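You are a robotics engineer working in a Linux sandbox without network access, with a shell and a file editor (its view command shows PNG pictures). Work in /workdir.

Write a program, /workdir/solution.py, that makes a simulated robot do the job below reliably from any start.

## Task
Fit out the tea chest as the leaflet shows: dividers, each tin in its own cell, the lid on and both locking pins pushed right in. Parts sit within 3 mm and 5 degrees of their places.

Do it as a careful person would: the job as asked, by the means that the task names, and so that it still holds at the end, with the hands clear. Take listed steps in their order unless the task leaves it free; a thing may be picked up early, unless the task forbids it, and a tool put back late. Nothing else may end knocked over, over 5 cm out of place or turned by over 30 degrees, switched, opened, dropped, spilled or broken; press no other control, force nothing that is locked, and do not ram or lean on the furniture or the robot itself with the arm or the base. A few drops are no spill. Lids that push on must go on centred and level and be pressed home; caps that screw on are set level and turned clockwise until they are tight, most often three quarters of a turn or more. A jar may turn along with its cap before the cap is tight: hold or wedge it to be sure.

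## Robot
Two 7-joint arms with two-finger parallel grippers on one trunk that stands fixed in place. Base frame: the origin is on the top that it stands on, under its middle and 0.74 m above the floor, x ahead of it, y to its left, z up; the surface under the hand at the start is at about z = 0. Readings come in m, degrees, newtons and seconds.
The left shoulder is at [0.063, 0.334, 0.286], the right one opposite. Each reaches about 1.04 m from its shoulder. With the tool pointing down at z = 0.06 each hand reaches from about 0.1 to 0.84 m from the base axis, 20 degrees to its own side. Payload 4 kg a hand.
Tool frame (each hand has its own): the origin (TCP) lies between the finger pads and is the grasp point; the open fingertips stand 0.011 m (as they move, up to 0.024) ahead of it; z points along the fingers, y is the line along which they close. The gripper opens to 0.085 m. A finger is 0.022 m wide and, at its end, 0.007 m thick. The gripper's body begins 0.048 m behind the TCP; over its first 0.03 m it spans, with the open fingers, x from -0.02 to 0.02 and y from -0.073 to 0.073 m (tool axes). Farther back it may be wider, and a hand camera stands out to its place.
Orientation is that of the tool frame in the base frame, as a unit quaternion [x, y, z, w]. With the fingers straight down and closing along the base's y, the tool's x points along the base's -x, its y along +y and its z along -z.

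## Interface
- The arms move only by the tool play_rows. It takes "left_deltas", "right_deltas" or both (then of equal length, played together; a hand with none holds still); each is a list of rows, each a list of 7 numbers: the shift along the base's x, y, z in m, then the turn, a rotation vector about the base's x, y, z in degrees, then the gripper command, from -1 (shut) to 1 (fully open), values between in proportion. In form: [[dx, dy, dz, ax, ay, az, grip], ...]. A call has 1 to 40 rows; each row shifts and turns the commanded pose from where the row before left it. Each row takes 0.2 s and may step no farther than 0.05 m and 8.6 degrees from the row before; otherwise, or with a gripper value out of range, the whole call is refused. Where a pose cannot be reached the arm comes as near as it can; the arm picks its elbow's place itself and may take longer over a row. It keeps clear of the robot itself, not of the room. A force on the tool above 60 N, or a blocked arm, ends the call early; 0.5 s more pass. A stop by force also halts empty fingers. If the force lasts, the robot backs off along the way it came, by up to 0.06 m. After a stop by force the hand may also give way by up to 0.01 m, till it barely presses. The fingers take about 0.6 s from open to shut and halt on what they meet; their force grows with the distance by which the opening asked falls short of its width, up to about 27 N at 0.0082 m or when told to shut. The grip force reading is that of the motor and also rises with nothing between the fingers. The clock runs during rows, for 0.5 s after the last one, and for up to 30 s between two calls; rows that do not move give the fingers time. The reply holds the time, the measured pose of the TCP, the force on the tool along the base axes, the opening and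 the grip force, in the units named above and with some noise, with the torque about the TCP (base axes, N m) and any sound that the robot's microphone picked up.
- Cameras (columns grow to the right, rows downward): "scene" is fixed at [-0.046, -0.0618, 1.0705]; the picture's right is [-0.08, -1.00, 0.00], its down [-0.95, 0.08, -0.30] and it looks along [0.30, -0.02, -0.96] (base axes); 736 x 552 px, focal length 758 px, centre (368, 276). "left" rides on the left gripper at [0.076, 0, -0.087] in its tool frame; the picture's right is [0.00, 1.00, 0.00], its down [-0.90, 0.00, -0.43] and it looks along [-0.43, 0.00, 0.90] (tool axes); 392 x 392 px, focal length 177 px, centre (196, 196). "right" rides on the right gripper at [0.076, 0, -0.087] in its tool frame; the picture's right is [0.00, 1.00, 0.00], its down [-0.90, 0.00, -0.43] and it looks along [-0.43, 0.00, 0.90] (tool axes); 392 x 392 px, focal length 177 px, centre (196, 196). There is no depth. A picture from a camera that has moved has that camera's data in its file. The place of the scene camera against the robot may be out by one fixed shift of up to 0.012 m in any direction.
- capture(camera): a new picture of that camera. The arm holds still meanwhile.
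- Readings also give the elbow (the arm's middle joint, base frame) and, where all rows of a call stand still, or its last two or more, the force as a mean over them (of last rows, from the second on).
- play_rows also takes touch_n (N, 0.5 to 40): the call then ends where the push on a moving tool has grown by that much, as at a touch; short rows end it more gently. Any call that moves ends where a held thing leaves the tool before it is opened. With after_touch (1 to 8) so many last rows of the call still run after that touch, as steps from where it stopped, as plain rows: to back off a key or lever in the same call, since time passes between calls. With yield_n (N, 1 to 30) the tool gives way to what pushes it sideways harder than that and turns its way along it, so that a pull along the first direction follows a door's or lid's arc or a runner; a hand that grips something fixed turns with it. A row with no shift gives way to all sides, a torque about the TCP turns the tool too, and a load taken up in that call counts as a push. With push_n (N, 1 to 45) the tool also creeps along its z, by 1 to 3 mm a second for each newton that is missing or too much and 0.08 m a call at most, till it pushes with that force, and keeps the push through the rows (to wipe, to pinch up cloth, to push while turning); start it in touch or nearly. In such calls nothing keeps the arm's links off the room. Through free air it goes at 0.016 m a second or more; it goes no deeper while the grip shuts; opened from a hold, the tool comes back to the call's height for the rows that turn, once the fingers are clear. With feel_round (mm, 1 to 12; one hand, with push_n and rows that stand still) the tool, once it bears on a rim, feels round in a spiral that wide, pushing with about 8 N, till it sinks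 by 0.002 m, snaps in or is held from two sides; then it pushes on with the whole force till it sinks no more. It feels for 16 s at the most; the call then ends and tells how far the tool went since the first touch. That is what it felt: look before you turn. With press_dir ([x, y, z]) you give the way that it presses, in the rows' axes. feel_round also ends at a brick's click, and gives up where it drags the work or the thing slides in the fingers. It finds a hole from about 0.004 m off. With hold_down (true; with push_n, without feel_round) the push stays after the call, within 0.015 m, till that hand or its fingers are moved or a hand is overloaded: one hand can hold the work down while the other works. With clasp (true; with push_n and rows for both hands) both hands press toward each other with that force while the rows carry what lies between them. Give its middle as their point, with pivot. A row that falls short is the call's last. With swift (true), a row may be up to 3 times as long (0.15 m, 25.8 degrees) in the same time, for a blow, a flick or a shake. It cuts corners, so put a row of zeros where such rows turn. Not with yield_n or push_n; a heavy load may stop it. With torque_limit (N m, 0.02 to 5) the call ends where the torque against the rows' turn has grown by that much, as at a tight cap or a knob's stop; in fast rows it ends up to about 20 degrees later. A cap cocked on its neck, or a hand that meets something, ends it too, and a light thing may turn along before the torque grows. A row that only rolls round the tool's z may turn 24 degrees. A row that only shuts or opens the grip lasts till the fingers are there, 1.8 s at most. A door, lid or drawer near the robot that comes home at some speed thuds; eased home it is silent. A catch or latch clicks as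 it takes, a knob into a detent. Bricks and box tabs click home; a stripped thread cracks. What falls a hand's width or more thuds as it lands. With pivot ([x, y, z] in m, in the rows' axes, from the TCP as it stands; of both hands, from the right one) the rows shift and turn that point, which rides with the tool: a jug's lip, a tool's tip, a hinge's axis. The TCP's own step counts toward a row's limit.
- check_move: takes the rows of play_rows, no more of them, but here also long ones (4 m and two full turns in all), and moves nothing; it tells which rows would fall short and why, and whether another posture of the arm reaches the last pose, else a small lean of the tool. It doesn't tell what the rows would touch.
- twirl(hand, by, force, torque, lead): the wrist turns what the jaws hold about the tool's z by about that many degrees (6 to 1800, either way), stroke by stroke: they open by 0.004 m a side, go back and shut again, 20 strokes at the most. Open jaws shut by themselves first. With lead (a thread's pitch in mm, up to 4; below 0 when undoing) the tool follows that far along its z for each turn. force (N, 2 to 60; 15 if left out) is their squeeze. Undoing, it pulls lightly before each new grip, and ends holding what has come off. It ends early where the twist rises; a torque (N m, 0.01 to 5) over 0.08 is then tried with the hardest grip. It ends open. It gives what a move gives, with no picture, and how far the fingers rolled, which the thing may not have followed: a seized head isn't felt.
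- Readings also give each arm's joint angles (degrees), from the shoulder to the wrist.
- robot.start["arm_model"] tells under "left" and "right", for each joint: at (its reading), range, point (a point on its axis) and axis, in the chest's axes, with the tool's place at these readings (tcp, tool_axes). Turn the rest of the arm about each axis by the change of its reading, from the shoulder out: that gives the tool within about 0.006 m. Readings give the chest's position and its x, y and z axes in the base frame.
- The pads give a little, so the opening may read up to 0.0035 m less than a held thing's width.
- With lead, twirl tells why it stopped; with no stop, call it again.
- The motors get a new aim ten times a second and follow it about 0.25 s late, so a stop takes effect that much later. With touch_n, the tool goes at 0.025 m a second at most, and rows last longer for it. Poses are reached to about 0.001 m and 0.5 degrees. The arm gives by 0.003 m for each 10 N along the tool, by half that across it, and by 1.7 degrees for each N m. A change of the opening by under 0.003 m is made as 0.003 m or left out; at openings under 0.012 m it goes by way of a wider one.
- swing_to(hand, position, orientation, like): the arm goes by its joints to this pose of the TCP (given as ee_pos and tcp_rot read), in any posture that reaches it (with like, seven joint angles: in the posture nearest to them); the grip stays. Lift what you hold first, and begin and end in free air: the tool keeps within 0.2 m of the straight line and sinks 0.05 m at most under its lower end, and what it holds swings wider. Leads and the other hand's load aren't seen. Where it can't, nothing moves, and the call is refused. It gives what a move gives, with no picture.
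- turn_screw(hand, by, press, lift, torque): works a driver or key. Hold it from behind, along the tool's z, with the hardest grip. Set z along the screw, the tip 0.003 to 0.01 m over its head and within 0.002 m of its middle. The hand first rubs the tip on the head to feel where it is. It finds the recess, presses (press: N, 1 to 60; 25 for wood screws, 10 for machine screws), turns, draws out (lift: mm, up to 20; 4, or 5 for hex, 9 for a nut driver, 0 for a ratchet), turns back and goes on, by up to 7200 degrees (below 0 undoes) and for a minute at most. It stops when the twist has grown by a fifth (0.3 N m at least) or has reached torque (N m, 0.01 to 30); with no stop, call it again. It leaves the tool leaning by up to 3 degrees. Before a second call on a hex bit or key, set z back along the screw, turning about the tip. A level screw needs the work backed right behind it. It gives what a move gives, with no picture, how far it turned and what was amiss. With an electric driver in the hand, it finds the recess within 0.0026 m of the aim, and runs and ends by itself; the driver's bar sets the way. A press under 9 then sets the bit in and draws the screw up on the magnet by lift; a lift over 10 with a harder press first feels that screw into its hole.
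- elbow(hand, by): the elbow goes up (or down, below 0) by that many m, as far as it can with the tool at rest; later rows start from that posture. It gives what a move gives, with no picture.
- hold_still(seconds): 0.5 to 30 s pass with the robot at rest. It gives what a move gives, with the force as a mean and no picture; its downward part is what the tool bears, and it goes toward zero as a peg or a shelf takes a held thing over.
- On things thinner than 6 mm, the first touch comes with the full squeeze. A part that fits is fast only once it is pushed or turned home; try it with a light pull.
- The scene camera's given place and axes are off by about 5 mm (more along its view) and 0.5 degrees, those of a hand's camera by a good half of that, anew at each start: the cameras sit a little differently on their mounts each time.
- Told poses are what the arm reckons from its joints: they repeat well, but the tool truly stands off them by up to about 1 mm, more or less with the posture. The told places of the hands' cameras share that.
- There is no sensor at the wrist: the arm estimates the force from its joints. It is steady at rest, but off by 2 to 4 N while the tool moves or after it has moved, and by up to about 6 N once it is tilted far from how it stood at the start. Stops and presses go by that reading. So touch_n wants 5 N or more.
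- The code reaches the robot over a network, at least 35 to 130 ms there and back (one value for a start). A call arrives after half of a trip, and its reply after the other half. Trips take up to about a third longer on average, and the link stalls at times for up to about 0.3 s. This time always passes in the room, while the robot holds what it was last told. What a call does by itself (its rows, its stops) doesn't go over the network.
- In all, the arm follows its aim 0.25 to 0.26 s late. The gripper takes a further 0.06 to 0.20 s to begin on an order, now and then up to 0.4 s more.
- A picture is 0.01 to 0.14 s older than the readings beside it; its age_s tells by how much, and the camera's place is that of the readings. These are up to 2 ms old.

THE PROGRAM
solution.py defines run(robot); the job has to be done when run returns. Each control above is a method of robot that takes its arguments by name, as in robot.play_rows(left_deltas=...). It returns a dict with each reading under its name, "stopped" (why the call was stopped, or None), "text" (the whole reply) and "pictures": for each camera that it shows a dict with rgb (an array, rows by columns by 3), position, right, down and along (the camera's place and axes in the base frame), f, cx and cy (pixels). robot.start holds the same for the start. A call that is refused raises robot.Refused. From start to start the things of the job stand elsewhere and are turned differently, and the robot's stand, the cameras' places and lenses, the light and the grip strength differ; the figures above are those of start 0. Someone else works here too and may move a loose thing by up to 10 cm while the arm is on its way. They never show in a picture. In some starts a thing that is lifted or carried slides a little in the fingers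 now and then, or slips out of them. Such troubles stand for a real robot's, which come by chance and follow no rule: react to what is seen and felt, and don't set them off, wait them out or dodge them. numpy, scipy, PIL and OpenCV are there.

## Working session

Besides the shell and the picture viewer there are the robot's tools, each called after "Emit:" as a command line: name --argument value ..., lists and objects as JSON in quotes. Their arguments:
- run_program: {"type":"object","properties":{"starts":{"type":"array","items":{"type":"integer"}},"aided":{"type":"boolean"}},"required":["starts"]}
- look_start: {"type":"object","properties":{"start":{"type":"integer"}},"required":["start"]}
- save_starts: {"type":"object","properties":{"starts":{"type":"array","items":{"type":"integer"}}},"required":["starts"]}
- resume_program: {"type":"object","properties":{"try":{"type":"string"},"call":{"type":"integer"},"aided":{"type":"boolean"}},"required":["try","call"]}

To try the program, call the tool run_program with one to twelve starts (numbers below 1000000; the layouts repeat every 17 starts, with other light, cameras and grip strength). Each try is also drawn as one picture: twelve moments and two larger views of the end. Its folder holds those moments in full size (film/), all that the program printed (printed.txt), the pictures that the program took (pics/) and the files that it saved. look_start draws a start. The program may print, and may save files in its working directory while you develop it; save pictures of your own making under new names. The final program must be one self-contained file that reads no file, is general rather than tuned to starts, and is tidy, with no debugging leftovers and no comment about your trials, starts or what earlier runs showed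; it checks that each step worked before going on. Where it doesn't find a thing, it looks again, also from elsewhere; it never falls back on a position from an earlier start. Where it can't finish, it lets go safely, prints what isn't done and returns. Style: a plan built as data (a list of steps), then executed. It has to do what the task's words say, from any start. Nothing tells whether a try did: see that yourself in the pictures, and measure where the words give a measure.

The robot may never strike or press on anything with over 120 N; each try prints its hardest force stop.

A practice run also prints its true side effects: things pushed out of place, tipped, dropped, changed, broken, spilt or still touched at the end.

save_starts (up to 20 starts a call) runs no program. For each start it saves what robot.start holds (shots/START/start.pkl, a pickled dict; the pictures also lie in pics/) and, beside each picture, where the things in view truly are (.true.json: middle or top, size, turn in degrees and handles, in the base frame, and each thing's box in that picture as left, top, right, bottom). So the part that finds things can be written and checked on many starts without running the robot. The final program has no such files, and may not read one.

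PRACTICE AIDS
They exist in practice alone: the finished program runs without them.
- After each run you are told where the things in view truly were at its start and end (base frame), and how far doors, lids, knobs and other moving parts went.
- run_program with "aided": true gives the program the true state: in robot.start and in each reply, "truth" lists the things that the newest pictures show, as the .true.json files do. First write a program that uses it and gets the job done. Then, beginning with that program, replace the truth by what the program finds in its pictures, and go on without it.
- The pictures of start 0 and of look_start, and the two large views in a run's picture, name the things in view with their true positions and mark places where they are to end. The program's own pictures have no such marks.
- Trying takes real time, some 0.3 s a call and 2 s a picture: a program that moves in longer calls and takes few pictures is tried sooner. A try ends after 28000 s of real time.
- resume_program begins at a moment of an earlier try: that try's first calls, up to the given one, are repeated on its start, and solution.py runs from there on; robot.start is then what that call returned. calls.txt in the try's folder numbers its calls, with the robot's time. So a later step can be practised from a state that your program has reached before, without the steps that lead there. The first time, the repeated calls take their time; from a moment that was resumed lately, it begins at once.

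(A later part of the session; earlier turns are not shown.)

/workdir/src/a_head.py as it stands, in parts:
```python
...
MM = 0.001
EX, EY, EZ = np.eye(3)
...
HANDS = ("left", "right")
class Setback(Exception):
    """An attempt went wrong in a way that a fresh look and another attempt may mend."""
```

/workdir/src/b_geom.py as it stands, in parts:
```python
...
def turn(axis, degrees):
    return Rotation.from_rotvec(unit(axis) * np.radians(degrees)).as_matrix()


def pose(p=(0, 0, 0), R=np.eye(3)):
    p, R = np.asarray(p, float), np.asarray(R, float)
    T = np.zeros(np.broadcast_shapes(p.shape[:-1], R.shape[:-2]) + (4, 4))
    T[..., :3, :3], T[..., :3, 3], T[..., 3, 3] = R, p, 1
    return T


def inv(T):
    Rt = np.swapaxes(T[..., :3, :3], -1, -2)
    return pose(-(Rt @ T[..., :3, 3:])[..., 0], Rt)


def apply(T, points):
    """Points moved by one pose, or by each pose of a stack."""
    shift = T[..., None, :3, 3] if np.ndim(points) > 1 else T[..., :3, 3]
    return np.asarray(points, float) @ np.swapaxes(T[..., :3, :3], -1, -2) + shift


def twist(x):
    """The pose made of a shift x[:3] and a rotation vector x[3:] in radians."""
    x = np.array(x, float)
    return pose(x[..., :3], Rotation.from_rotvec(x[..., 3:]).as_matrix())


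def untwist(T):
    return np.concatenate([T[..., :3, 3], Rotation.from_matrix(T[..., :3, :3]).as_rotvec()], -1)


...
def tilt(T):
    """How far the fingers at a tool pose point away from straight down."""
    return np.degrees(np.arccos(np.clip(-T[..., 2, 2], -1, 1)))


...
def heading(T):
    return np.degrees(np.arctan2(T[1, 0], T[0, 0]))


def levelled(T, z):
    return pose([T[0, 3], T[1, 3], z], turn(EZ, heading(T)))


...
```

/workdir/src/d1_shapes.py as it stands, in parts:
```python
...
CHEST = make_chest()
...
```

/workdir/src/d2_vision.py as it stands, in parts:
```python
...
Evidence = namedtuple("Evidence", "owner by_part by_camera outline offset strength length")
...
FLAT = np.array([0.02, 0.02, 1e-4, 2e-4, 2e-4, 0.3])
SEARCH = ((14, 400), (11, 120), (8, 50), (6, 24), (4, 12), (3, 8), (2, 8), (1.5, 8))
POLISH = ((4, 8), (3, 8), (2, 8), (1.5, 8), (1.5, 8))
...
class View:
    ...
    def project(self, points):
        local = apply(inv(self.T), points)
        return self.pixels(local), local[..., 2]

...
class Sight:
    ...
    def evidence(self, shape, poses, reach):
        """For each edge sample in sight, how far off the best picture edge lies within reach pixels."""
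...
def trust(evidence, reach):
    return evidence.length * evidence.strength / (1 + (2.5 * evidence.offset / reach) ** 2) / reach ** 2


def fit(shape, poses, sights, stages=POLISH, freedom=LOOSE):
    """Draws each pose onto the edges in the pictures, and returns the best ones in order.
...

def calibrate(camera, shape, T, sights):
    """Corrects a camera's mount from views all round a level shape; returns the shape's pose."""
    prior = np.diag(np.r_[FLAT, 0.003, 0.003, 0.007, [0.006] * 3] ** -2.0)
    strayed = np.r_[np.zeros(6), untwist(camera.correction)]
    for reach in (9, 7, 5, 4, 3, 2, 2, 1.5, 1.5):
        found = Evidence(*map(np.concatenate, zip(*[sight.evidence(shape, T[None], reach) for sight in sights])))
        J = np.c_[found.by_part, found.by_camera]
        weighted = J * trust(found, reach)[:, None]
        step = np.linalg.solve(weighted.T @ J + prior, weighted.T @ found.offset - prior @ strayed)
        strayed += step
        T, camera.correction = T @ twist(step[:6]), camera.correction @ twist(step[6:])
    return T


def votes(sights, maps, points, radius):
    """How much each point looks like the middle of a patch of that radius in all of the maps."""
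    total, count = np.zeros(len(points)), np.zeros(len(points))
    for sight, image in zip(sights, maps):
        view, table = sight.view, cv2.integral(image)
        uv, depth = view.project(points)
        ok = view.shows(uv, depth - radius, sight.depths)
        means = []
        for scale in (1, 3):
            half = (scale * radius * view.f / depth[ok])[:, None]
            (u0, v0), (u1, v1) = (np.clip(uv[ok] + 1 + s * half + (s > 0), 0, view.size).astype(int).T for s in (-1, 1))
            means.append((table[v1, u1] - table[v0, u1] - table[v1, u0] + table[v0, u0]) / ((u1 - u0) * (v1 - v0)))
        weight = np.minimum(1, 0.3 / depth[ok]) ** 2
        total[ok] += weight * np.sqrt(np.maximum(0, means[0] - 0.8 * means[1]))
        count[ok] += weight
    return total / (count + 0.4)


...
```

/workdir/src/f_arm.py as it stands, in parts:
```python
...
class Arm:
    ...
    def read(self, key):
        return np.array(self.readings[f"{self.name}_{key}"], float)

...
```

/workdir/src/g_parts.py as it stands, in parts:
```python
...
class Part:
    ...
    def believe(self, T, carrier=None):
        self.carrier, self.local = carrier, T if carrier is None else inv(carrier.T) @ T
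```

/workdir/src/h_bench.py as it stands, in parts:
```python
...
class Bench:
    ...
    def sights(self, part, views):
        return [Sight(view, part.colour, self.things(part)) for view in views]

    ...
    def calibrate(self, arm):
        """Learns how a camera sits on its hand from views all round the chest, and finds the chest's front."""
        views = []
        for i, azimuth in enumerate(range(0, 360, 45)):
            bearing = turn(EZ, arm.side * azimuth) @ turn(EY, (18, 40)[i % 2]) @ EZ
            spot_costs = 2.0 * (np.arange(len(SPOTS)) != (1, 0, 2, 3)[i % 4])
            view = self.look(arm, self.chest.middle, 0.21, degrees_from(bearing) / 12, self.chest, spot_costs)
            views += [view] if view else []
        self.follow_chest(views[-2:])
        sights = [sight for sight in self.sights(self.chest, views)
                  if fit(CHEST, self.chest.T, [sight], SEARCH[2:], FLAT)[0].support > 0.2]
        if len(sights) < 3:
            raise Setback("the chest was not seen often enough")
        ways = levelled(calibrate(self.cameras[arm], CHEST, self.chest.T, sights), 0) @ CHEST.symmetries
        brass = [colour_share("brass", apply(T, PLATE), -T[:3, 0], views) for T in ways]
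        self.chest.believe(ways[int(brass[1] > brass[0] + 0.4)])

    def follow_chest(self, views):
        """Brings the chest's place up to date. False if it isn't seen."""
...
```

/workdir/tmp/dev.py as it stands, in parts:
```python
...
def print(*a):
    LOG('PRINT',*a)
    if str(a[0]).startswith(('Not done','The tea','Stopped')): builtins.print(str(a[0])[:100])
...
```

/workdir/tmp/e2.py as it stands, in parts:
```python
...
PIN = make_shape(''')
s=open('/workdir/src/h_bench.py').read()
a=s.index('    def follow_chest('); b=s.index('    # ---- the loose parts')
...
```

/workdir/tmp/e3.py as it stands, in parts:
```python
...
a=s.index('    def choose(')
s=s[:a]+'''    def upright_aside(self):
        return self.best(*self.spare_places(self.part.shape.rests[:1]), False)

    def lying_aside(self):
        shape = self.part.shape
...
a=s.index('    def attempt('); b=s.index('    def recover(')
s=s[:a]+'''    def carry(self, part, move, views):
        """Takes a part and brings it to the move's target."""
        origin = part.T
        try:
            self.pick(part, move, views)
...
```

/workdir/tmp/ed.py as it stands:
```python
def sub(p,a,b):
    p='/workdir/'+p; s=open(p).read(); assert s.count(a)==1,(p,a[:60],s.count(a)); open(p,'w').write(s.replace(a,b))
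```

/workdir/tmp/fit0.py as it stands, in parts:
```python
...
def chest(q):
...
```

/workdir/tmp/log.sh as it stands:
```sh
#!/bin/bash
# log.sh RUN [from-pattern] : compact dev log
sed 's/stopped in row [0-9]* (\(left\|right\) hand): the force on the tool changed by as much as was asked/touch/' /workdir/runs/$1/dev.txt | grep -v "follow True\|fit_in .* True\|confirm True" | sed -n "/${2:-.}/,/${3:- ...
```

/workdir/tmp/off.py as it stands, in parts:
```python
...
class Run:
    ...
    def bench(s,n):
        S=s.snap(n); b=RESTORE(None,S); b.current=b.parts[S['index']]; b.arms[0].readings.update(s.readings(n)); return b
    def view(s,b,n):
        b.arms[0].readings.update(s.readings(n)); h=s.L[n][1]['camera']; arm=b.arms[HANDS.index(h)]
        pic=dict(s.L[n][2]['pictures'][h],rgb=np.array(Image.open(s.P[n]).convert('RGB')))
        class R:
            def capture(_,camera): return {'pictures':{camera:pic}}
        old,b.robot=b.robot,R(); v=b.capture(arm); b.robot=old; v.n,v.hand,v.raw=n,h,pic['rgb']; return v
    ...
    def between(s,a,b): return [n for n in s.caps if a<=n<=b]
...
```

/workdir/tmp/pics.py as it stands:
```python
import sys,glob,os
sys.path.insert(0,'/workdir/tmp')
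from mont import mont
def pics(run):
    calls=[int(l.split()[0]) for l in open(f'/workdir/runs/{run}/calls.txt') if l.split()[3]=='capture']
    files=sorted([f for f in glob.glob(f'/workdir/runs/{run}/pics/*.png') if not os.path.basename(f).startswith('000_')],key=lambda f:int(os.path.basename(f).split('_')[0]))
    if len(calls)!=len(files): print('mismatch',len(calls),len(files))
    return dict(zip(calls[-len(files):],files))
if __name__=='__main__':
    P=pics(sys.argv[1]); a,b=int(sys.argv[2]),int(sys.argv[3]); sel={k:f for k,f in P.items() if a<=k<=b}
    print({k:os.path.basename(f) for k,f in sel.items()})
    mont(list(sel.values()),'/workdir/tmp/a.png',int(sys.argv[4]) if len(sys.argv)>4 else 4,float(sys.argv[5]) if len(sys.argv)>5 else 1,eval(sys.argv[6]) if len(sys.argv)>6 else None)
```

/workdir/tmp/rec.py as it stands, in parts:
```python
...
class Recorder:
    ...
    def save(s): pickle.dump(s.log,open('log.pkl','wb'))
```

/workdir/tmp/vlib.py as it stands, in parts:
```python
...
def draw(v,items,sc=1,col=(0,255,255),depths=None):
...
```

View /workdir/tmp/a.png

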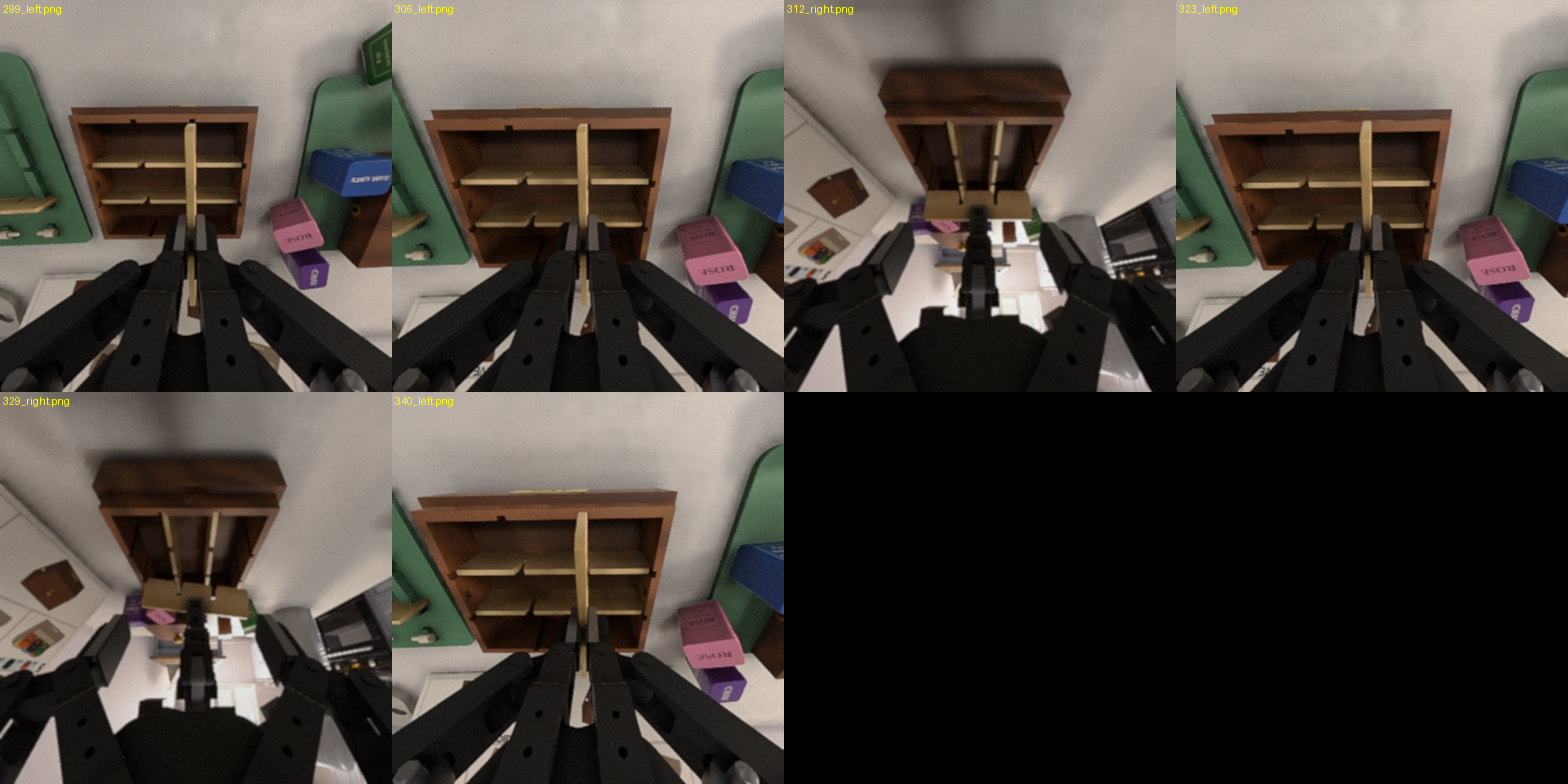

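```bash
cd /workdir && cat > tmp/c1.py <<'E'
from off import *
r=Run(sys.argv[1]); h=sys.argv[2]; b=r.bench(0)
ends=[int(l[1:].split()[0]) for l in open(r.dir+'/dev.txt') if 'calibrate' in l or 'find_chest' in l]
caps=[n for n in r.between(ends[0]+1,ends[1 if h=='left' else 2]) if r.L[n][1]['camera']==h][-8:]
V=[r.view(b,n) for n in caps]; print(caps)
C=eval(sys.argv[3]) if len(sys.argv)>3 else b.chest.T
ims=[]
for v in V:
    uv,_=v.project(apply(C,np.array([0,0,.03]))); im=draw(v,[(CHEST,C)],2); u,w=(np.clip(uv,110,282)*2).astype(int); ims.append(im[w-220:w+220,u-220:u+220])
while len(ims)<8: ims.append(ims[0]*0)
Image.fromarray(np.vstack([np.hstack(ims[:4]),np.hstack(ims[4:8])])).save('/workdir/tmp/a.png')
E
python3 tmp/c1.py 013_start1 left "pose((.3365,.0232,0))"
```

```text
[14, 16, 18, 20, 22, 24, 26, 28]
```

View /workdir/tmp/a.png

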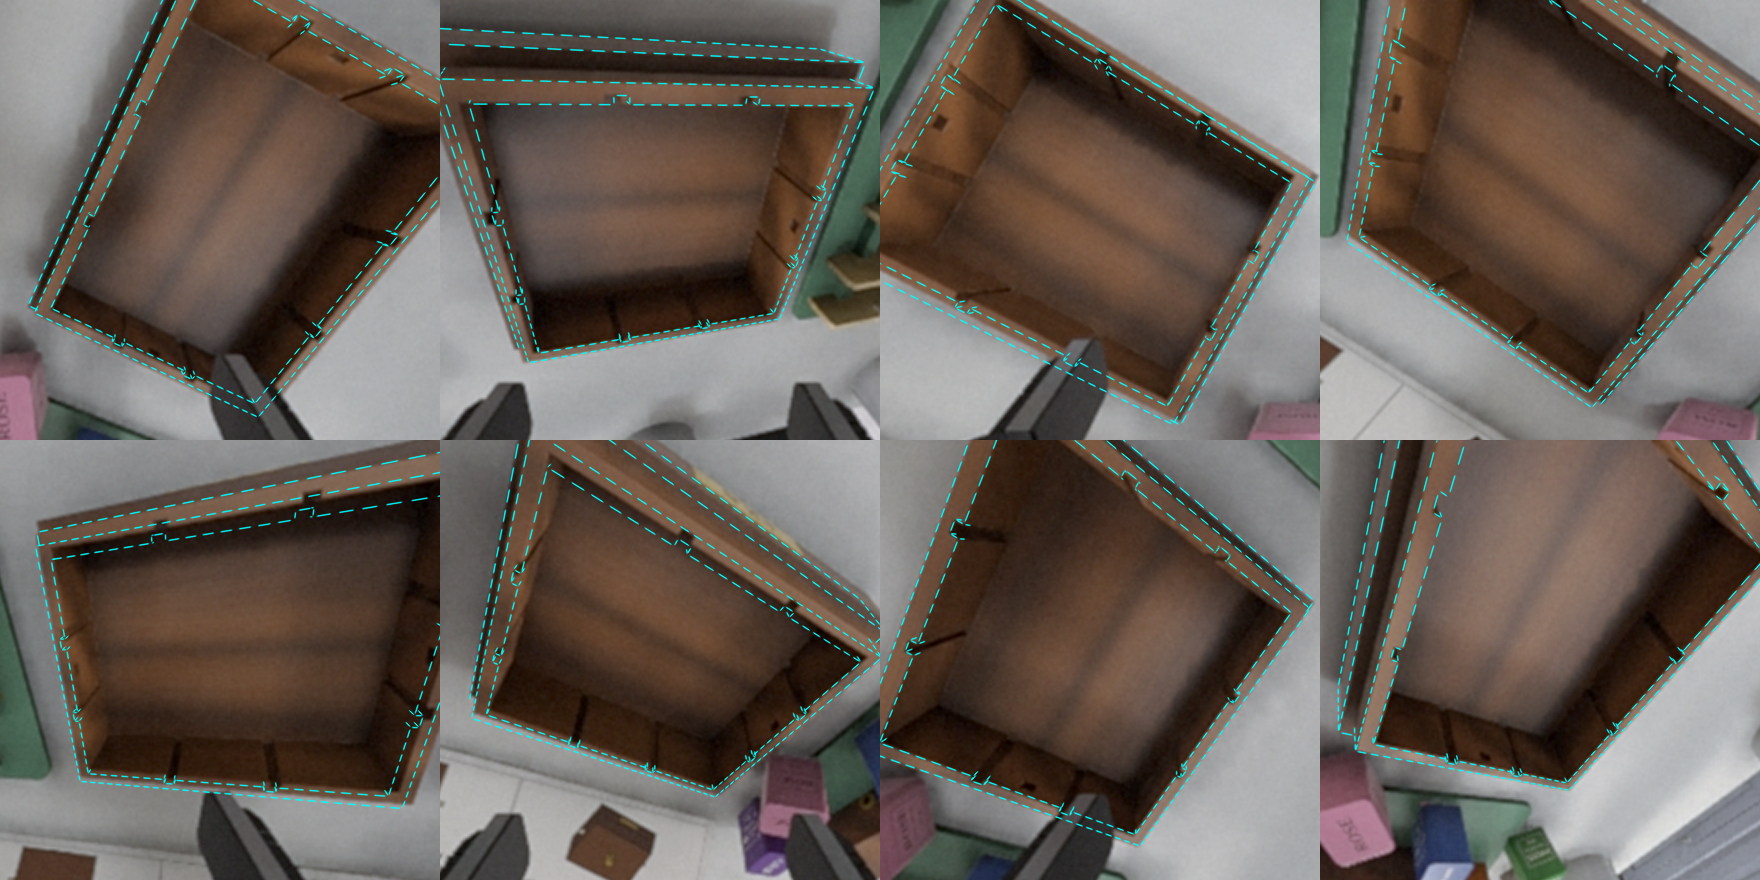

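```bash
cd /workdir && cat > tmp/e4.py <<'E'
from ed import sub
s=open('/workdir/src/d2_vision.py').read()
a=s.index('def calibrate('); b=s.index('def votes(')
s=s[:a]+'''def scattered(T, step, heights=(0,)):
    """Poses all round one. Parallel edges close together can hold a single fit in the wrong place."""
    shifts = step * np.array(list(product((0, -1, 1, -2, 2), (0, -1, 1, -2, 2), heights)))
    return pose(shifts) @ T


def calibrate(camera, shape, T, sights):
    """Corrects a camera's mount from views all round a level shape. Returns the shape's pose and the mean support.

    The shape is first fitted to each view alone, and the pose and mount then made to agree with those fits.
    """
    def seen(poses, reach):
        return [sight.evidence(shape, own[None], reach) for sight, own in zip(sights, poses)]

    def solve(J, offsets, weights):
        step = np.linalg.solve(J.T * weights @ J + prior, J.T * weights @ offsets - prior @ strayed)
        return step, offsets - J @ step

    prior = np.diag(np.r_[FLAT, 0.003, 0.003, 0.007, [0.006] * 3] ** -2.0)
    strayed = np.r_[np.zeros(6), untwist(camera.correction)]
    alone = [fit(shape, scattered(T, 4 * MM, (0, -2, 2)), [sight], SEARCH[2:], ONE_VIEW)[0].T for sight in sights]
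    for reach in (None, 3, 2, 2, 1.5, 1.5):
        poses = [T] * len(sights) if reach else alone
        each = seen(poses, reach or 2)
        found = Evidence(*map(np.concatenate, zip(*each)))
        J = np.c_[found.by_part, found.by_camera]
        offsets = found.offset - np.concatenate([e.by_part @ untwist(inv(own) @ T) for e, own in zip(each, poses)])
        weights = trust(found, reach or 2)
        step, left = solve(J, offsets, weights)
        for scale in () if reach else (4, 3, 2, 1, 1):
            step, left = solve(J, offsets, weights / (1 + (left / scale) ** 2))
        strayed += step
        T, camera.correction = T @ twist(step[:6]), camera.correction @ twist(step[6:])
    return T, found.length * found.strength @ np.exp(-0.5 * (left / 0.75) ** 2) / found.length.sum()


'''+s[b:]
open('/workdir/src/d2_vision.py','w').write(s)
sub('src/d2_vision.py','SEARCH = (','ONE_VIEW = np.array([0.02, 0.02, 0.02, 2e-3, 2e-3, 0.03])\nSEARCH = (')
E
cd tmp && python3 e4.py && cd .. && cat > tmp/c2.py <<'E'
from off import *
CALS={}
for run in sys.argv[1:] or [f'013_start{s}' for s in (1,2,3,4,6,8,13,15)]+['011_start5','011_start11']:
  r=Run(run); b=r.bench(0)
  L=[l for l in open(r.dir+'/dev.txt') if 'calibrate' in l or 'find_chest' in l]; ends=[int(l[1:].split()[0]) for l in L]
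  for p in b.parts: p.believe(None)
  x,y=b.chest.T[:2,3]; true=np.array([min((.2336,.2836,.3336),key=lambda v:abs(v-x)),min(np.arange(-.175,.13,.05),key=lambda v:abs(v-y))])
  for k,h in enumerate(HANDS):
    caps=[n for n in r.between(ends[0]+1,ends[k+1]) if r.L[n][1]['camera']==h][-8:]
    V=[r.view(b,n) for n in caps]; cam=V[0].camera; old=cam.correction; S=b.sights(b.chest,V); out=[]
    for d in ((.005,-.004),(-.004,-.005)):
        cam.correction=np.eye(4); t0=time.time()
        T,sup=calibrate(cam,CHEST,pose([*(true+d),0],turn(EZ,.5)),S); c=untwist(cam.correction)
        out.append(f'{(T[:2,3]-true)*1000} y{heading(T):.2f} {c[:3]*1000} {np.degrees(c[3:])} s{sup:.2f} {time.time()-t0:.1f}s')
    CALS[run,h]=cam.correction
    print(run[4:],h[0],out[0],'|',out[1][:22],'| old',untwist(old)[:3]*1000,flush=True)
if not sys.argv[1:]: pickle.dump(CALS,open('/workdir/tmp/cals.pkl','wb'))
E
python3 tmp/c2.py
```

```text
start1 l [0.39 0.02] y0.04 [ 3.66 -0.49  5.41] [-0.19 -0.38  0.3 ] s0.48 0.7s | [0.39 0.02] y0.04 [ 3. | old [ 0.37 -3.73  3.22]
start1 r [0.67 0.36] y-0.05 [1.27 1.56 2.54] [-0.    0.25  0.25] s0.45 0.6s | [0.67 0.36] y-0.06 [1. | old [1.26 1.56 2.55]
start2 l [-0.65 -0.07] y0.02 [-2.91  2.66 -5.53] [-0.11  0.16 -0.47] s0.50 0.7s | [-0.65 -0.07] y0.02 [- | old [-2.9   2.67 -5.52]
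start2 r [-0.69 -0.55] y-0.12 [ 1.23 -3.71 10.92] [-0.02 -0.33  0.22] s0.42 0.7s | [-0.7  -0.55] y-0.12 [ | old [-0.05  2.91  6.5 ]
start3 l [ 0.66 -0.7 ] y0.02 [-2.79 -0.66  5.78] [0.16 0.23 0.05] s0.53 0.7s | [ 0.66 -0.7 ] y0.02 [- | old [-2.81 -0.69  5.76]
start3 r [ 0.43 -0.28] y-0.06 [0.69 0.7  1.64] [0.02 0.34 0.21] s0.48 0.7s | [ 0.43 -0.28] y-0.06 [ | old [1.   0.81 1.82]
start4 l [-0.22 -0.29] y-0.14 [-0.32 -1.99  1.73] [0.25 0.02 0.1 ] s0.50 0.7s | [-0.22 -0.29] y-0.14 [ | old [-0.32 -1.99  1.74]
start4 r [ 0.27 -0.35] y-0.06 [ 1.72 -3.7   2.55] [ 0.18 -0.39 -0.06] s0.44 0.7s | [ 0.27 -0.35] y-0.06 [ | old [ 1.62 -3.62  2.57]
start6 l [-0.14  0.27] y-0.00 [ 1.15 -1.4  -1.46] [-0.14  0.04 -0.13] s0.47 0.7s | [-0.14  0.27] y-0.00 [ | old [ 1.15 -1.41 -1.46]
start6 r [0.32 1.1 ] y-0.02 [ 0.1  -3.13 -4.7 ] [-0.19  0.23 -0.15] s0.49 0.7s | [0.32 1.1 ] y-0.02 [ 0 | old [ 0.71 -3.39 -4.59]
start8 l [-0.25 -0.67] y-0.01 [-1.1  -0.28  0.53] [-0.03  0.19 -0.  ] s0.46 0.6s | [-0.25 -0.67] y-0.01 [ | old [-1.1  -0.27  0.53]
start8 r [0.07 0.07] y0.03 [ 2.03 -1.75 -2.35] [ 0.03 -0.22  0.18] s0.46 0.7s | [0.07 0.07] y0.03 [ 2. | old [ 2.03 -1.75 -2.35]
start13 l [-0.16 -0.51] y0.09 [ 0.07  0.12 -0.89] [-0.17  0.24 -0.11] s0.46 0.7s | [-0.16 -0.51] y0.09 [  | old [ 0.08  0.12 -0.89]
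start13 r [0.14 0.08] y-0.08 [-1.43 -0.46  1.62] [ 0.11 -0.16  0.03] s0.47 0.7s | [0.14 0.09] y-0.08 [-1 | old [-1.44 -0.44  1.61]
start15 l [0.26 0.14] y0.02 [-0.83 -1.37  1.2 ] [-0.09  0.19 -0.18] s0.50 0.7s | [0.26 0.14] y0.02 [-0. | old [-0.83 -1.37  1.2 ]
start15 r [-0.92 -0.92] y-0.18 [ 0.2  -1.01 -0.08] [-0.04  0.08 -0.29] s0.46 0.7s | [-0.92 -0.91] y-0.18 [ | old [ 0.2  -1.01 -0.09]
start5 l [ 0.89 -0.46] y0.15 [-1.94 -2.56  4.28] [-0.3   0.06 -0.17] s0.46 0.7s | [ 0.89 -0.46] y0.14 [- | old [-1.93 -2.55  4.29]
start5 r [-0.04  0.14] y0.01 [ 1.47 -3.85  2.12] [-0.11  0.33 -0.07] s0.47 0.7s | [-0.04  0.14] y0.01 [  | old [ 1.86 -3.98  2.63]
start11 l [-0.04  0.69] y0.22 [-3.79 -1.36 -3.05] [-0.26  0.05  0.03] s0.45 0.7s | [-0.04  0.69] y0.22 [- | old [-3.8  -1.35 -3.06]
start11 r [0.57 0.27] y0.04 [ 1.48 -1.54  2.78] [-0.04  0.32 -0.34] s0.47 0.7s | [0.57 0.27] y0.04 [ 1. | old [ 1.49 -1.52  2.79]
```

```bash
cd /workdir && cat > tmp/e5.py <<'E'
from ed import sub
sub('src/h_bench.py','''        self.follow_chest(views[-2:])
        sights = [sight for sight in self.sights(self.chest, views)
                  if fit(CHEST, self.chest.T, [sight], SEARCH[2:], FLAT)[0].support > 0.2]
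        if len(sights) < 3:
            raise Setback("the chest was not seen often enough")
        ways = levelled(calibrate(self.cameras[arm], CHEST, self.chest.T, sights), 0) @ CHEST.symmetries
''','''        self.follow_chest(views[-2:])
        T, support = calibrate(self.cameras[arm], CHEST, self.chest.T, self.sights(self.chest, views))
        if len(views) < 4 or support < 0.3:
            raise Setback("the views of the chest do not agree")
        ways = levelled(T, 0) @ CHEST.symmetries
''')
E
cd tmp && python3 e5.py; cd ..; W=150 tmp/log.sh 013_start15 "= lid" | grep -v "survey" | head -90
```

```text
[990 1556s c73] ===== lid
[997 1573s c74] locate [348.1 188.8   8.4] y-1.1 t0.0 2 views merit 0.49 | truth d=[ 0.1  0.8 -0.6] y-91.0 t0
[997 1573s c74] choose right cost 0.2 tilts 0/0 w26 open52 drop0 home=True [ 283.  -124.2   40. ] y0.2 t0.0
[1017 1602s c74] picked gap 25.9 held-nominal [0.4 0.9 0.7] | truth d=[-0.9 -0.9 -0.3] y-91.0 t0
[1019 1605s c74]   follow False chest [ 283.  -124.2    0. ] y0.2 t0.0
[1033 1630s c75]   inspect 2 views d(tool) [ 0.1 -0.2 -1.1] [ 0.4 -0.3  0.3] sup 0.51 | truth d=[-1.2 -0.5  0.3] y-90.0 t0
[1038 1637s c75]    stop: touch [ 283.6 -124.5  115.8] F [0.0, -1.5, -0.6] touch 7
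[1039 1638s c75]   stroke True part-goal [-0.2  0.4 -0.2] F [-1.9 -2.4  9.1] gap 25.9
[1046 1646s c75]   shortfall 1.0 [-0.9 -0.4  0.9] [-0.   0.  -0.2] | truth d=[-1.9 -1.4  0.9] y-90.0 t0
[1046 1646s c75] ===== left pin
[1051 1656s c76] locate [ 407.2 -386.2   20. ] y-85.9 t0.0 2 views merit 0.41 | truth d=[-1.7  0.8  1. ] y-86.0 t0
[1051 1656s c76] choose right cost 1.7 tilts 0/0 w12 open19 drop0 home=True [283.3 -30.6  48.1] y90.4 t0.0
[1067 1676s c76]    stop: touch [ 408.6 -400.2   40.3] F [-1.0, -1.9, 0.0] touch 6
[1071 1682s c76] picked gap 11.5 held-nominal [-0.6 -0.2 -0.8] | truth d=[-1.2  0.7  0. ] y-86.0 t1
[1087 1717s c79]   inspect 2 views d(tool) [ 2.3 -0.1  0.3] [-0.   8.4 -0. ] sup 0.25 | truth d=[ 0.4 -0.3  0.9] y90.0 t1
[1093 1722s c79]   stroke False part-goal [ 0.1  9.7 -0.1] F [ 0.9 -0.8  0.6] gap 11.5
[1100 1744s c80]   inspect 2 views d(tool) [0. 0. 0.] [0. 0. 0.] sup 0.32 | truth d=[-0.2 -0.  -0. ] y91.0 t9
[1106 1749s c80]   stroke False part-goal [-0.2  9.6 -0.3] F [ 1.3 -1.   0.2] gap 11.5
[1108 1750s c81]   inspect 1 views d(tool) [0. 0. 0.] [0. 0. 0.] sup 0.47 | truth d=[0.5 0.6 0.3] y91.0 t8
[1113 1756s c81]    stop: touch [282.8  -2.   71. ] F [0.0, -0.3, 0.3] touch 7
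[1114 1756s c81]   stroke False part-goal [ 0.8 16.7  2.2] F [ 0.  -0.3  0.3] gap 11.5
[1116 1757s c81]   inspect 1 views d(tool) [0. 0. 0.] [0. 0. 0.] sup 0.50 | truth d=[-0.2  0.5  0.3] y90.0 t8
[1123 1764s c81]    stop: touch [282.  -11.4  68.5] F [0.6, -3.0, 3.5] touch 7
[1125 1766s c81]   stroke False part-goal [0.3 6.6 0.1] F [0.9 3.6 4.2] gap 11.5
[1135 1774s c81]   inspect 1 views d(tool) [-6.6 -0.1  7.9] [-0.  -0.4 -0. ] sup 0.49 | truth d=[-0.1 -7.7 -6.3] y91.0 t7
[1143 1782s c81]   stroke False part-goal [-1.4  8.9 -0.1] F [0.7 6.4 0.3] gap 11.5
[1145 1783s c81]   inspect 1 views d(tool) [0. 0. 0.] [0. 0. 0.] sup 0.48 | truth d=[ 0.1 -6.8 -7.1] y91.0 t7
[1153 1790s c81]   stroke False part-goal [2.1 8.9 0.8] F [-0.3  8.6 -0.3] gap 11.5
[1158 1800s c83]   inspect 2 views d(tool) [ 3.  -0.  -4.5] [ 0.  -0.9  0. ] sup 0.34 | truth d=[-0.7 -3.3 -3.2] y91.0 t7
[1164 1805s c83]   stroke False part-goal [-1.1 12.3  1.4] F [ 0.   3.7 -2.3] gap 11.5
[1166 1806s c83]   inspect 1 views d(tool) [-3.6 -0.   5.4] [0.  0.8 0. ] sup 0.49 | truth d=[-0.  -7.7 -7.1] y91.0 t6
[1173 1814s c83]    stop: touch [283.3  -7.5  75.2] F [0.5, -0.6, -0.1] touch 7
[1175 1816s c83]   stroke False part-goal [ 0.9  8.2 -0.8] F [0.1 6.6 0.2] gap 11.5
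[1177 1818s c83]   inspect 1 views d(tool) [0. 0. 0.] [0. 0. 0.] sup 0.44 | truth d=[ 0.  -8.1 -7.2] y90.0 t7
[1184 1825s c83]    stop: touch [281.1 -10.5  75. ] F [-0.7, -0.3, -0.4] touch 7
[1186 1828s c83]   stroke False part-goal [-1.6  8.1 -1. ] F [-0.6  7.8 -0.9] gap 11.5
[1188 1829s c83]   inspect 1 views d(tool) [0. 0. 0.] [0. 0. 0.] sup 0.46 | truth d=[-0.7 -7.6 -7.2] y91.0 t7
[1194 1835s c83]   stroke False part-goal [1.9 7.9 1.9] F [ 0.3  5.9 -0.2] gap 11.5
[1196 1836s c83]   inspect 1 views d(tool) [0. 0. 0.] [0. 0. 0.] sup 0.47 | truth d=[ 0.1 -7.7 -7.2] y91.0 t7
[1204 1843s c84]   stroke False part-goal [-0.   8.   3.8] F [0.  6.7 1.1] gap 11.5
[1206 1844s c84]   inspect 1 views d(tool) [0. 0. 0.] [0. 0. 0.] sup 0.45 | truth d=[-0.6 -7.8 -7.3] y90.0 t7
[1213 1852s c84]    stop: touch [282.5 -16.3  74. ] F [1.1, 0.4, 1.7] touch 7
[1215 1854s c84]   stroke False part-goal [-0.2  7.9 -2. ] F [ 1.1  7.2 -0.7] gap 11.5
[1216 1856s c84] RECOVER Setback('it does not go in')
[1220 1863s c84]   inspect 1 views d(tool) [ 0.7  0.1 -3.5] [-0.  -6.2 -0. ] sup 0.31 | truth d=[-1.6  5.3 -4.5] y-86.0 t7
[1228 1874s c84] put_down [ 407.5 -386.6   14. ] y-85.7 t0.2 | truth d=[-1.4  4.4 -5. ] y-86.0 t0
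[1229 1875s c84] PRINT left pin: it does not go in
[1234 1883s c84] locate [ 407.  -390.1   20. ] y-86.2 t0.0 2 views merit 0.41 | truth d=[-2.   0.9  1. ] y-86.0 t0
[1234 1883s c85] choose right cost 3.2 tilts 0/0 w12 open19 drop0 home=True [282.3 -47.6  48.1] y90.3 t0.0
[1250 1905s c85]    stop: touch [ 408.5 -404.8   40. ] F [-0.1, -1.4, 0.8] touch 6
[1254 1910s c85] picked gap 11.5 held-nominal [-0.3 -0.1 -0.9] | truth d=[-1.2  1.2  0.3] y-85.0 t1
[1270 1944s c86]   inspect 2 views d(tool) [-5.1 -0.1  6.7] [-0.  -7.5  0. ] sup 0.32 | truth d=[-0.1 -7.3 -6.5] y91.0 t0
[1277 1952s c87]    stop: touch [281.8 -23.9  79.8] F [-0.4, -2.3, 0.0] touch 7
[1279 1955s c87]   stroke False part-goal [-0.6  8.6  0.9] F [-0.7  5.7 -1.5] gap 11.5
[1286 1968s c88]   inspect 2 views d(tool) [0. 0. 0.] [0. 0. 0.] sup 0.15 | truth d=[ 0.2 -6.3 -7.7] y91.0 t7
[1293 1976s c88]    stop: touch [282.6 -27.3  79.8] F [0.7, -1.5, 1.1] touch 7
[1295 1978s c88]   stroke False part-goal [-0.1  8.5  1.1] F [-0.8  5.8  0.6] gap 11.5
[1297 1980s c89]   inspect 1 views d(tool) [-0.3 -0.   2.6] [ 0.  11.1 -0. ] sup 0.26 | truth d=[ -0.6  -6.1 -10.4] y91.0 t8
[1304 1987s c89]    stop: touch [281.9 -25.1  79.3] F [-0.3, 0.0, 0.6] touch 7
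[1306 1990s c89]   stroke False part-goal [-0.1  7.9  1.6] F [-1.2  7.6 -0.1] gap 11.5
[1308 1991s c89]   inspect 1 views d(tool) [0. 0. 0.] [0. 0. 0.] sup 0.42 | truth d=[ 0.3 -8.  -9.4] y91.0 t4
[1315 1998s c89]    stop: touch [283.5 -26.6  77.3] F [0.2, -0.4, -0.2] touch 7
[1317 2001s c89]   stroke False part-goal [ 0.3  7.2 -0.6] F [-0.4  7.5 -1. ] gap 11.5
[1319 2002s c89]   inspect 1 views d(tool) [0. 0. 0.] [0. 0. 0.] sup 0.42 | truth d=[-0.7 -8.3 -8.5] y90.0 t3
[1327 2009s c89]   stroke False part-goal [-0.8  7.5  0.1] F [-1.4  6.2 -0.1] gap 11.5
[1329 2010s c89]   inspect 1 views d(tool) [0. 0. 0.] [0. 0. 0.] sup 0.39 | truth d=[ 0.3 -8.4 -9.2] y91.0 t4
[1336 2018s c89]    stop: touch [285.6 -29.7  78.4] F [0.0, -0.2, -1.1] touch 7
[1338 2020s c89]   stroke False part-goal [1.8 7.3 1.1] F [ 0.6  7.5 -1.3] gap 11.5
[1343 2030s c90]   inspect 2 views d(tool) [ 4.4 -0.1 -7.1] [-0.  -8.7  0. ] sup 0.49 | truth d=[-0.3 -3.1 -2.2] y91.0 t4
[1348 2036s c90]    stop: touch [280.9 -34.6  75.2] F [0.2, 0.3, 0.5] touch 7
[1349 2036s c90]   stroke False part-goal [-2.9 11.7  1.4] F [0.2 0.3 0.5] gap 11.5
[1351 2037s c91]   inspect 1 views d(tool) [-4.1 -0.   6.9] [-0.  10.9  0. ] sup 0.32 | truth d=[-0.5 -6.4 -9.2] y91.0 t5
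[1358 2045s c91]    stop: touch [285.4 -30.6  76.5] F [-1.8, 0.2, 0.0] touch 7
[1360 2047s c91]   stroke False part-goal [ 0.7  7.5 -0.7] F [-2.3  7.2  0. ] gap 11.5
[1362 2048s c91]   inspect 1 views d(tool) [0. 0. 0.] [0. 0. 0.] sup 0.48 | truth d=[-0.6 -8.5 -8.5] y90.0 t6
[1369 2056s c91]    stop: touch [282.4 -32.1  76.4] F [-0.8, 0.7, 0.8] touch 7
[1371 2058s c91]   stroke False part-goal [-1.1  7.2 -0.3] F [-1.9  8.8  1.4] gap 11.5
[1373 2059s c91]   inspect 1 views d(tool) [0. 0. 0.] [0. 0. 0.] sup 0.43 | truth d=[-0.6 -8.6 -8.2] y91.0 t6
[1381 2066s c91]   stroke False part-goal [0.6 7.7 1.6] F [-0.8  5.3 -1.9] gap 11.5
[1383 2068s c91]   inspect 1 views d(tool) [0. 0. 0.] [0. 0. 0.] sup 0.42 | truth d=[-0.5 -8.3 -8.6] y90.0 t6
[1390 2075s c91]    stop: touch [284.4 -33.   80.5] F [-1.6, -0.9, -0.2] touch 7
[1392 2078s c91]   stroke False part-goal [0.1 7.8 3.3] F [-1.9  6.5  0.4] gap 11.5
[1394 2079s c92]   inspect 1 views d(tool) [ 1.6 -0.  -3.9] [ 0.  -7.8 -0. ] sup 0.45 | truth d=[-0.9 -5.7 -4.6] y90.0 t6
[1404 2088s c92]   stroke True part-goal [-0.5 -2.4 -3.5] F [ 1.1 -1.3 -2. ] gap 11.5
[1411 2098s c92]   shortfall 1.4 [ 1.1  1.1 -0.9] [ 0.   0.3 -2.5] | truth d=[-1.7 -2.2 -0.8] y90.0 t7
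[1411 2098s c92] ===== right pin
[1417 2109s c92] locate [ 402.8 -331.5   19. ] y93.8 t0.0 2 views merit 0.55 | truth d=[-2.2 -0.5 -0. ] y94.0 t0
[1417 2109s c92] choose left cost 3.4 tilts 10/10 w12 open19 drop0 home=True [ 283.  -249.3   48.1] y-90.4 t0.0
[1437 2146s c93]    stop: touch [ 402.2 -313.6   39.7] F [-0.4, 0.1, 3.0] touch 6
[1441 2151s c93] picked gap 11.5 held-nominal [ 0.6 -0.3 -0.5] | truth d=[ 0.2 -0.2  0.6] y94.0 t1
```

```bash
cd /workdir && cat > tmp/s1.py <<'E'
from off import *
for run in sys.argv[1:]:
  r=Run(run); print('==',run)
  for h in HANDS:
    prev=None; shut=False; start=0
    for n,(name,kw,rep) in enumerate(r.L):
        if h+'_deltas' in kw:
            s=kw[h+'_deltas'][-1][6]<-.99
            if s and not shut: prev=None; start=n; t0=rep['time']
            shut=s
        if not shut or h+'_ee_pos' not in rep: continue
        T=pose(rep[h+'_ee_pos'],Rotation.from_quat(rep[h+'_tcp_rot']).as_matrix())
        tr=rep.get('truth',[])
        if 'left the tool' in (rep.get('stopped') or '') and h in rep['stopped']:
            print(f'  {h[0]} call {n} SLIP {prev and prev[0]} {rep["time"]-t0:.1f}s after shut, {name}, z={T[2,3]:.3f} gap {rep[h+"_finger_gap"]}')
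        if not tr or rep[h+'_finger_gap']<.002: continue
        t=min(tr,key=lambda t:np.linalg.norm(np.array(t['centre'])-T[:3,3]))
        if np.linalg.norm(np.array(t['centre'])-T[:3,3])>.06: continue
        loc=apply(inv(T),np.array(t['centre']))*1000
        if prev and prev[0]==t['name'] and np.linalg.norm(loc-prev[1])>2.0 and not (rep.get('stopped') and 'touch_n' in kw) and T[2,3]>.06:
            print(f'  {h[0]} call {n} {t["name"]} {rep["time"]-t0:.1f}s {name} z={T[2,3]:.3f} d={loc-prev[1]} tilt {prev[2]}->{t["tilt"]} tooltilt {tilt(T):.0f}')
        prev=(t['name'],loc,t['tilt'])
E
python3 tmp/s1.py 013_start{1,2,3,4,6,8,13,15} | cut -c1-150
```

```text
== 013_start1
  l call 151 SLIP long divider 5.1s after shut, swing_to, z=0.157 gap 0.0
  l call 335 short divider 108.2s play_rows z=0.105 d=[-2.48  0.03  4.96] tilt 17->2 tooltilt 2
  r call 177 SLIP long divider 2.9s after shut, play_rows, z=0.177 gap 0.0
  r call 620 red tea tin 14.8s swing_to z=0.177 d=[-0.03  0.04  2.9 ] tilt 0->0 tooltilt 0
  r call 846 orange tea tin 14.9s swing_to z=0.177 d=[ 0.26 -0.15  9.  ] tilt 1->0 tooltilt 1
  r call 1569 locking pin 1.6s play_rows z=0.095 d=[-0.76  0.28  3.68] tilt 6->15 tooltilt 0
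  r call 1859 SLIP locking pin 8.1s after shut, swing_to, z=0.147 gap 0.0
== 013_start2
  l call 1073 SLIP blue tea tin 2.8s after shut, play_rows, z=0.164 gap 0.0088
  l call 1619 SLIP purple tea tin 3.3s after shut, play_rows, z=0.176 gap 0.0228
  r call 624 red tea tin 177.9s swing_to z=0.171 d=[ 0.77 -0.6   2.61] tilt 1->1 tooltilt 8
  r call 709 yellow tea tin 17.1s swing_to z=0.179 d=[-0.6   1.89  2.26] tilt 18->3 tooltilt 15
  r call 774 blue tea tin 16.1s swing_to z=0.177 d=[-0.03 -1.84 -1.  ] tilt 1->0 tooltilt 0
  r call 1040 blue tea tin 175.2s play_rows z=0.129 d=[ 1.06 -0.27  6.23] tilt 2->1 tooltilt 2
  r call 1173 green tea tin 8.6s swing_to z=0.179 d=[2.02 0.21 4.53] tilt 1->1 tooltilt 15
  r call 1220 green tea tin 8.6s swing_to z=0.174 d=[1.51 0.32 4.67] tilt 1->0 tooltilt 15
  r call 1659 purple tea tin 15.7s play_rows z=0.128 d=[-0.57  0.69  6.12] tilt 2->2 tooltilt 3
== 013_start3
== 013_start4
  l call 255 short divider 3.0s play_rows z=0.154 d=[-0.02  0.    5.3 ] tilt 0->1 tooltilt 0
  r call 458 SLIP green tea tin 8.5s after shut, swing_to, z=0.177 gap 0.0
  r call 589 SLIP black tea tin 3.1s after shut, play_rows, z=0.172 gap 0.0004
== 013_start6
== 013_start8
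== 013_start13
== 013_start15
  l call 102 long divider 19.8s play_rows z=0.109 d=[ 2.96  0.89 -0.66] tilt 2->8 tooltilt 15
  r call 377 red tea tin 18.1s swing_to z=0.297 d=[ 2.18 -1.43  0.81] tilt 90->90 tooltilt 1
  r call 378 red tea tin 26.0s swing_to z=0.175 d=[-1.8   0.91 -0.31] tilt 90->90 tooltilt 0
  r call 505 yellow tea tin 16.0s swing_to z=0.177 d=[-0.22 -2.73  0.39] tilt 0->1 tooltilt 0
  r call 1255 locking pin 9.2s swing_to z=0.132 d=[ 1.37  1.58 -0.29] tilt 1->0 tooltilt 0
```

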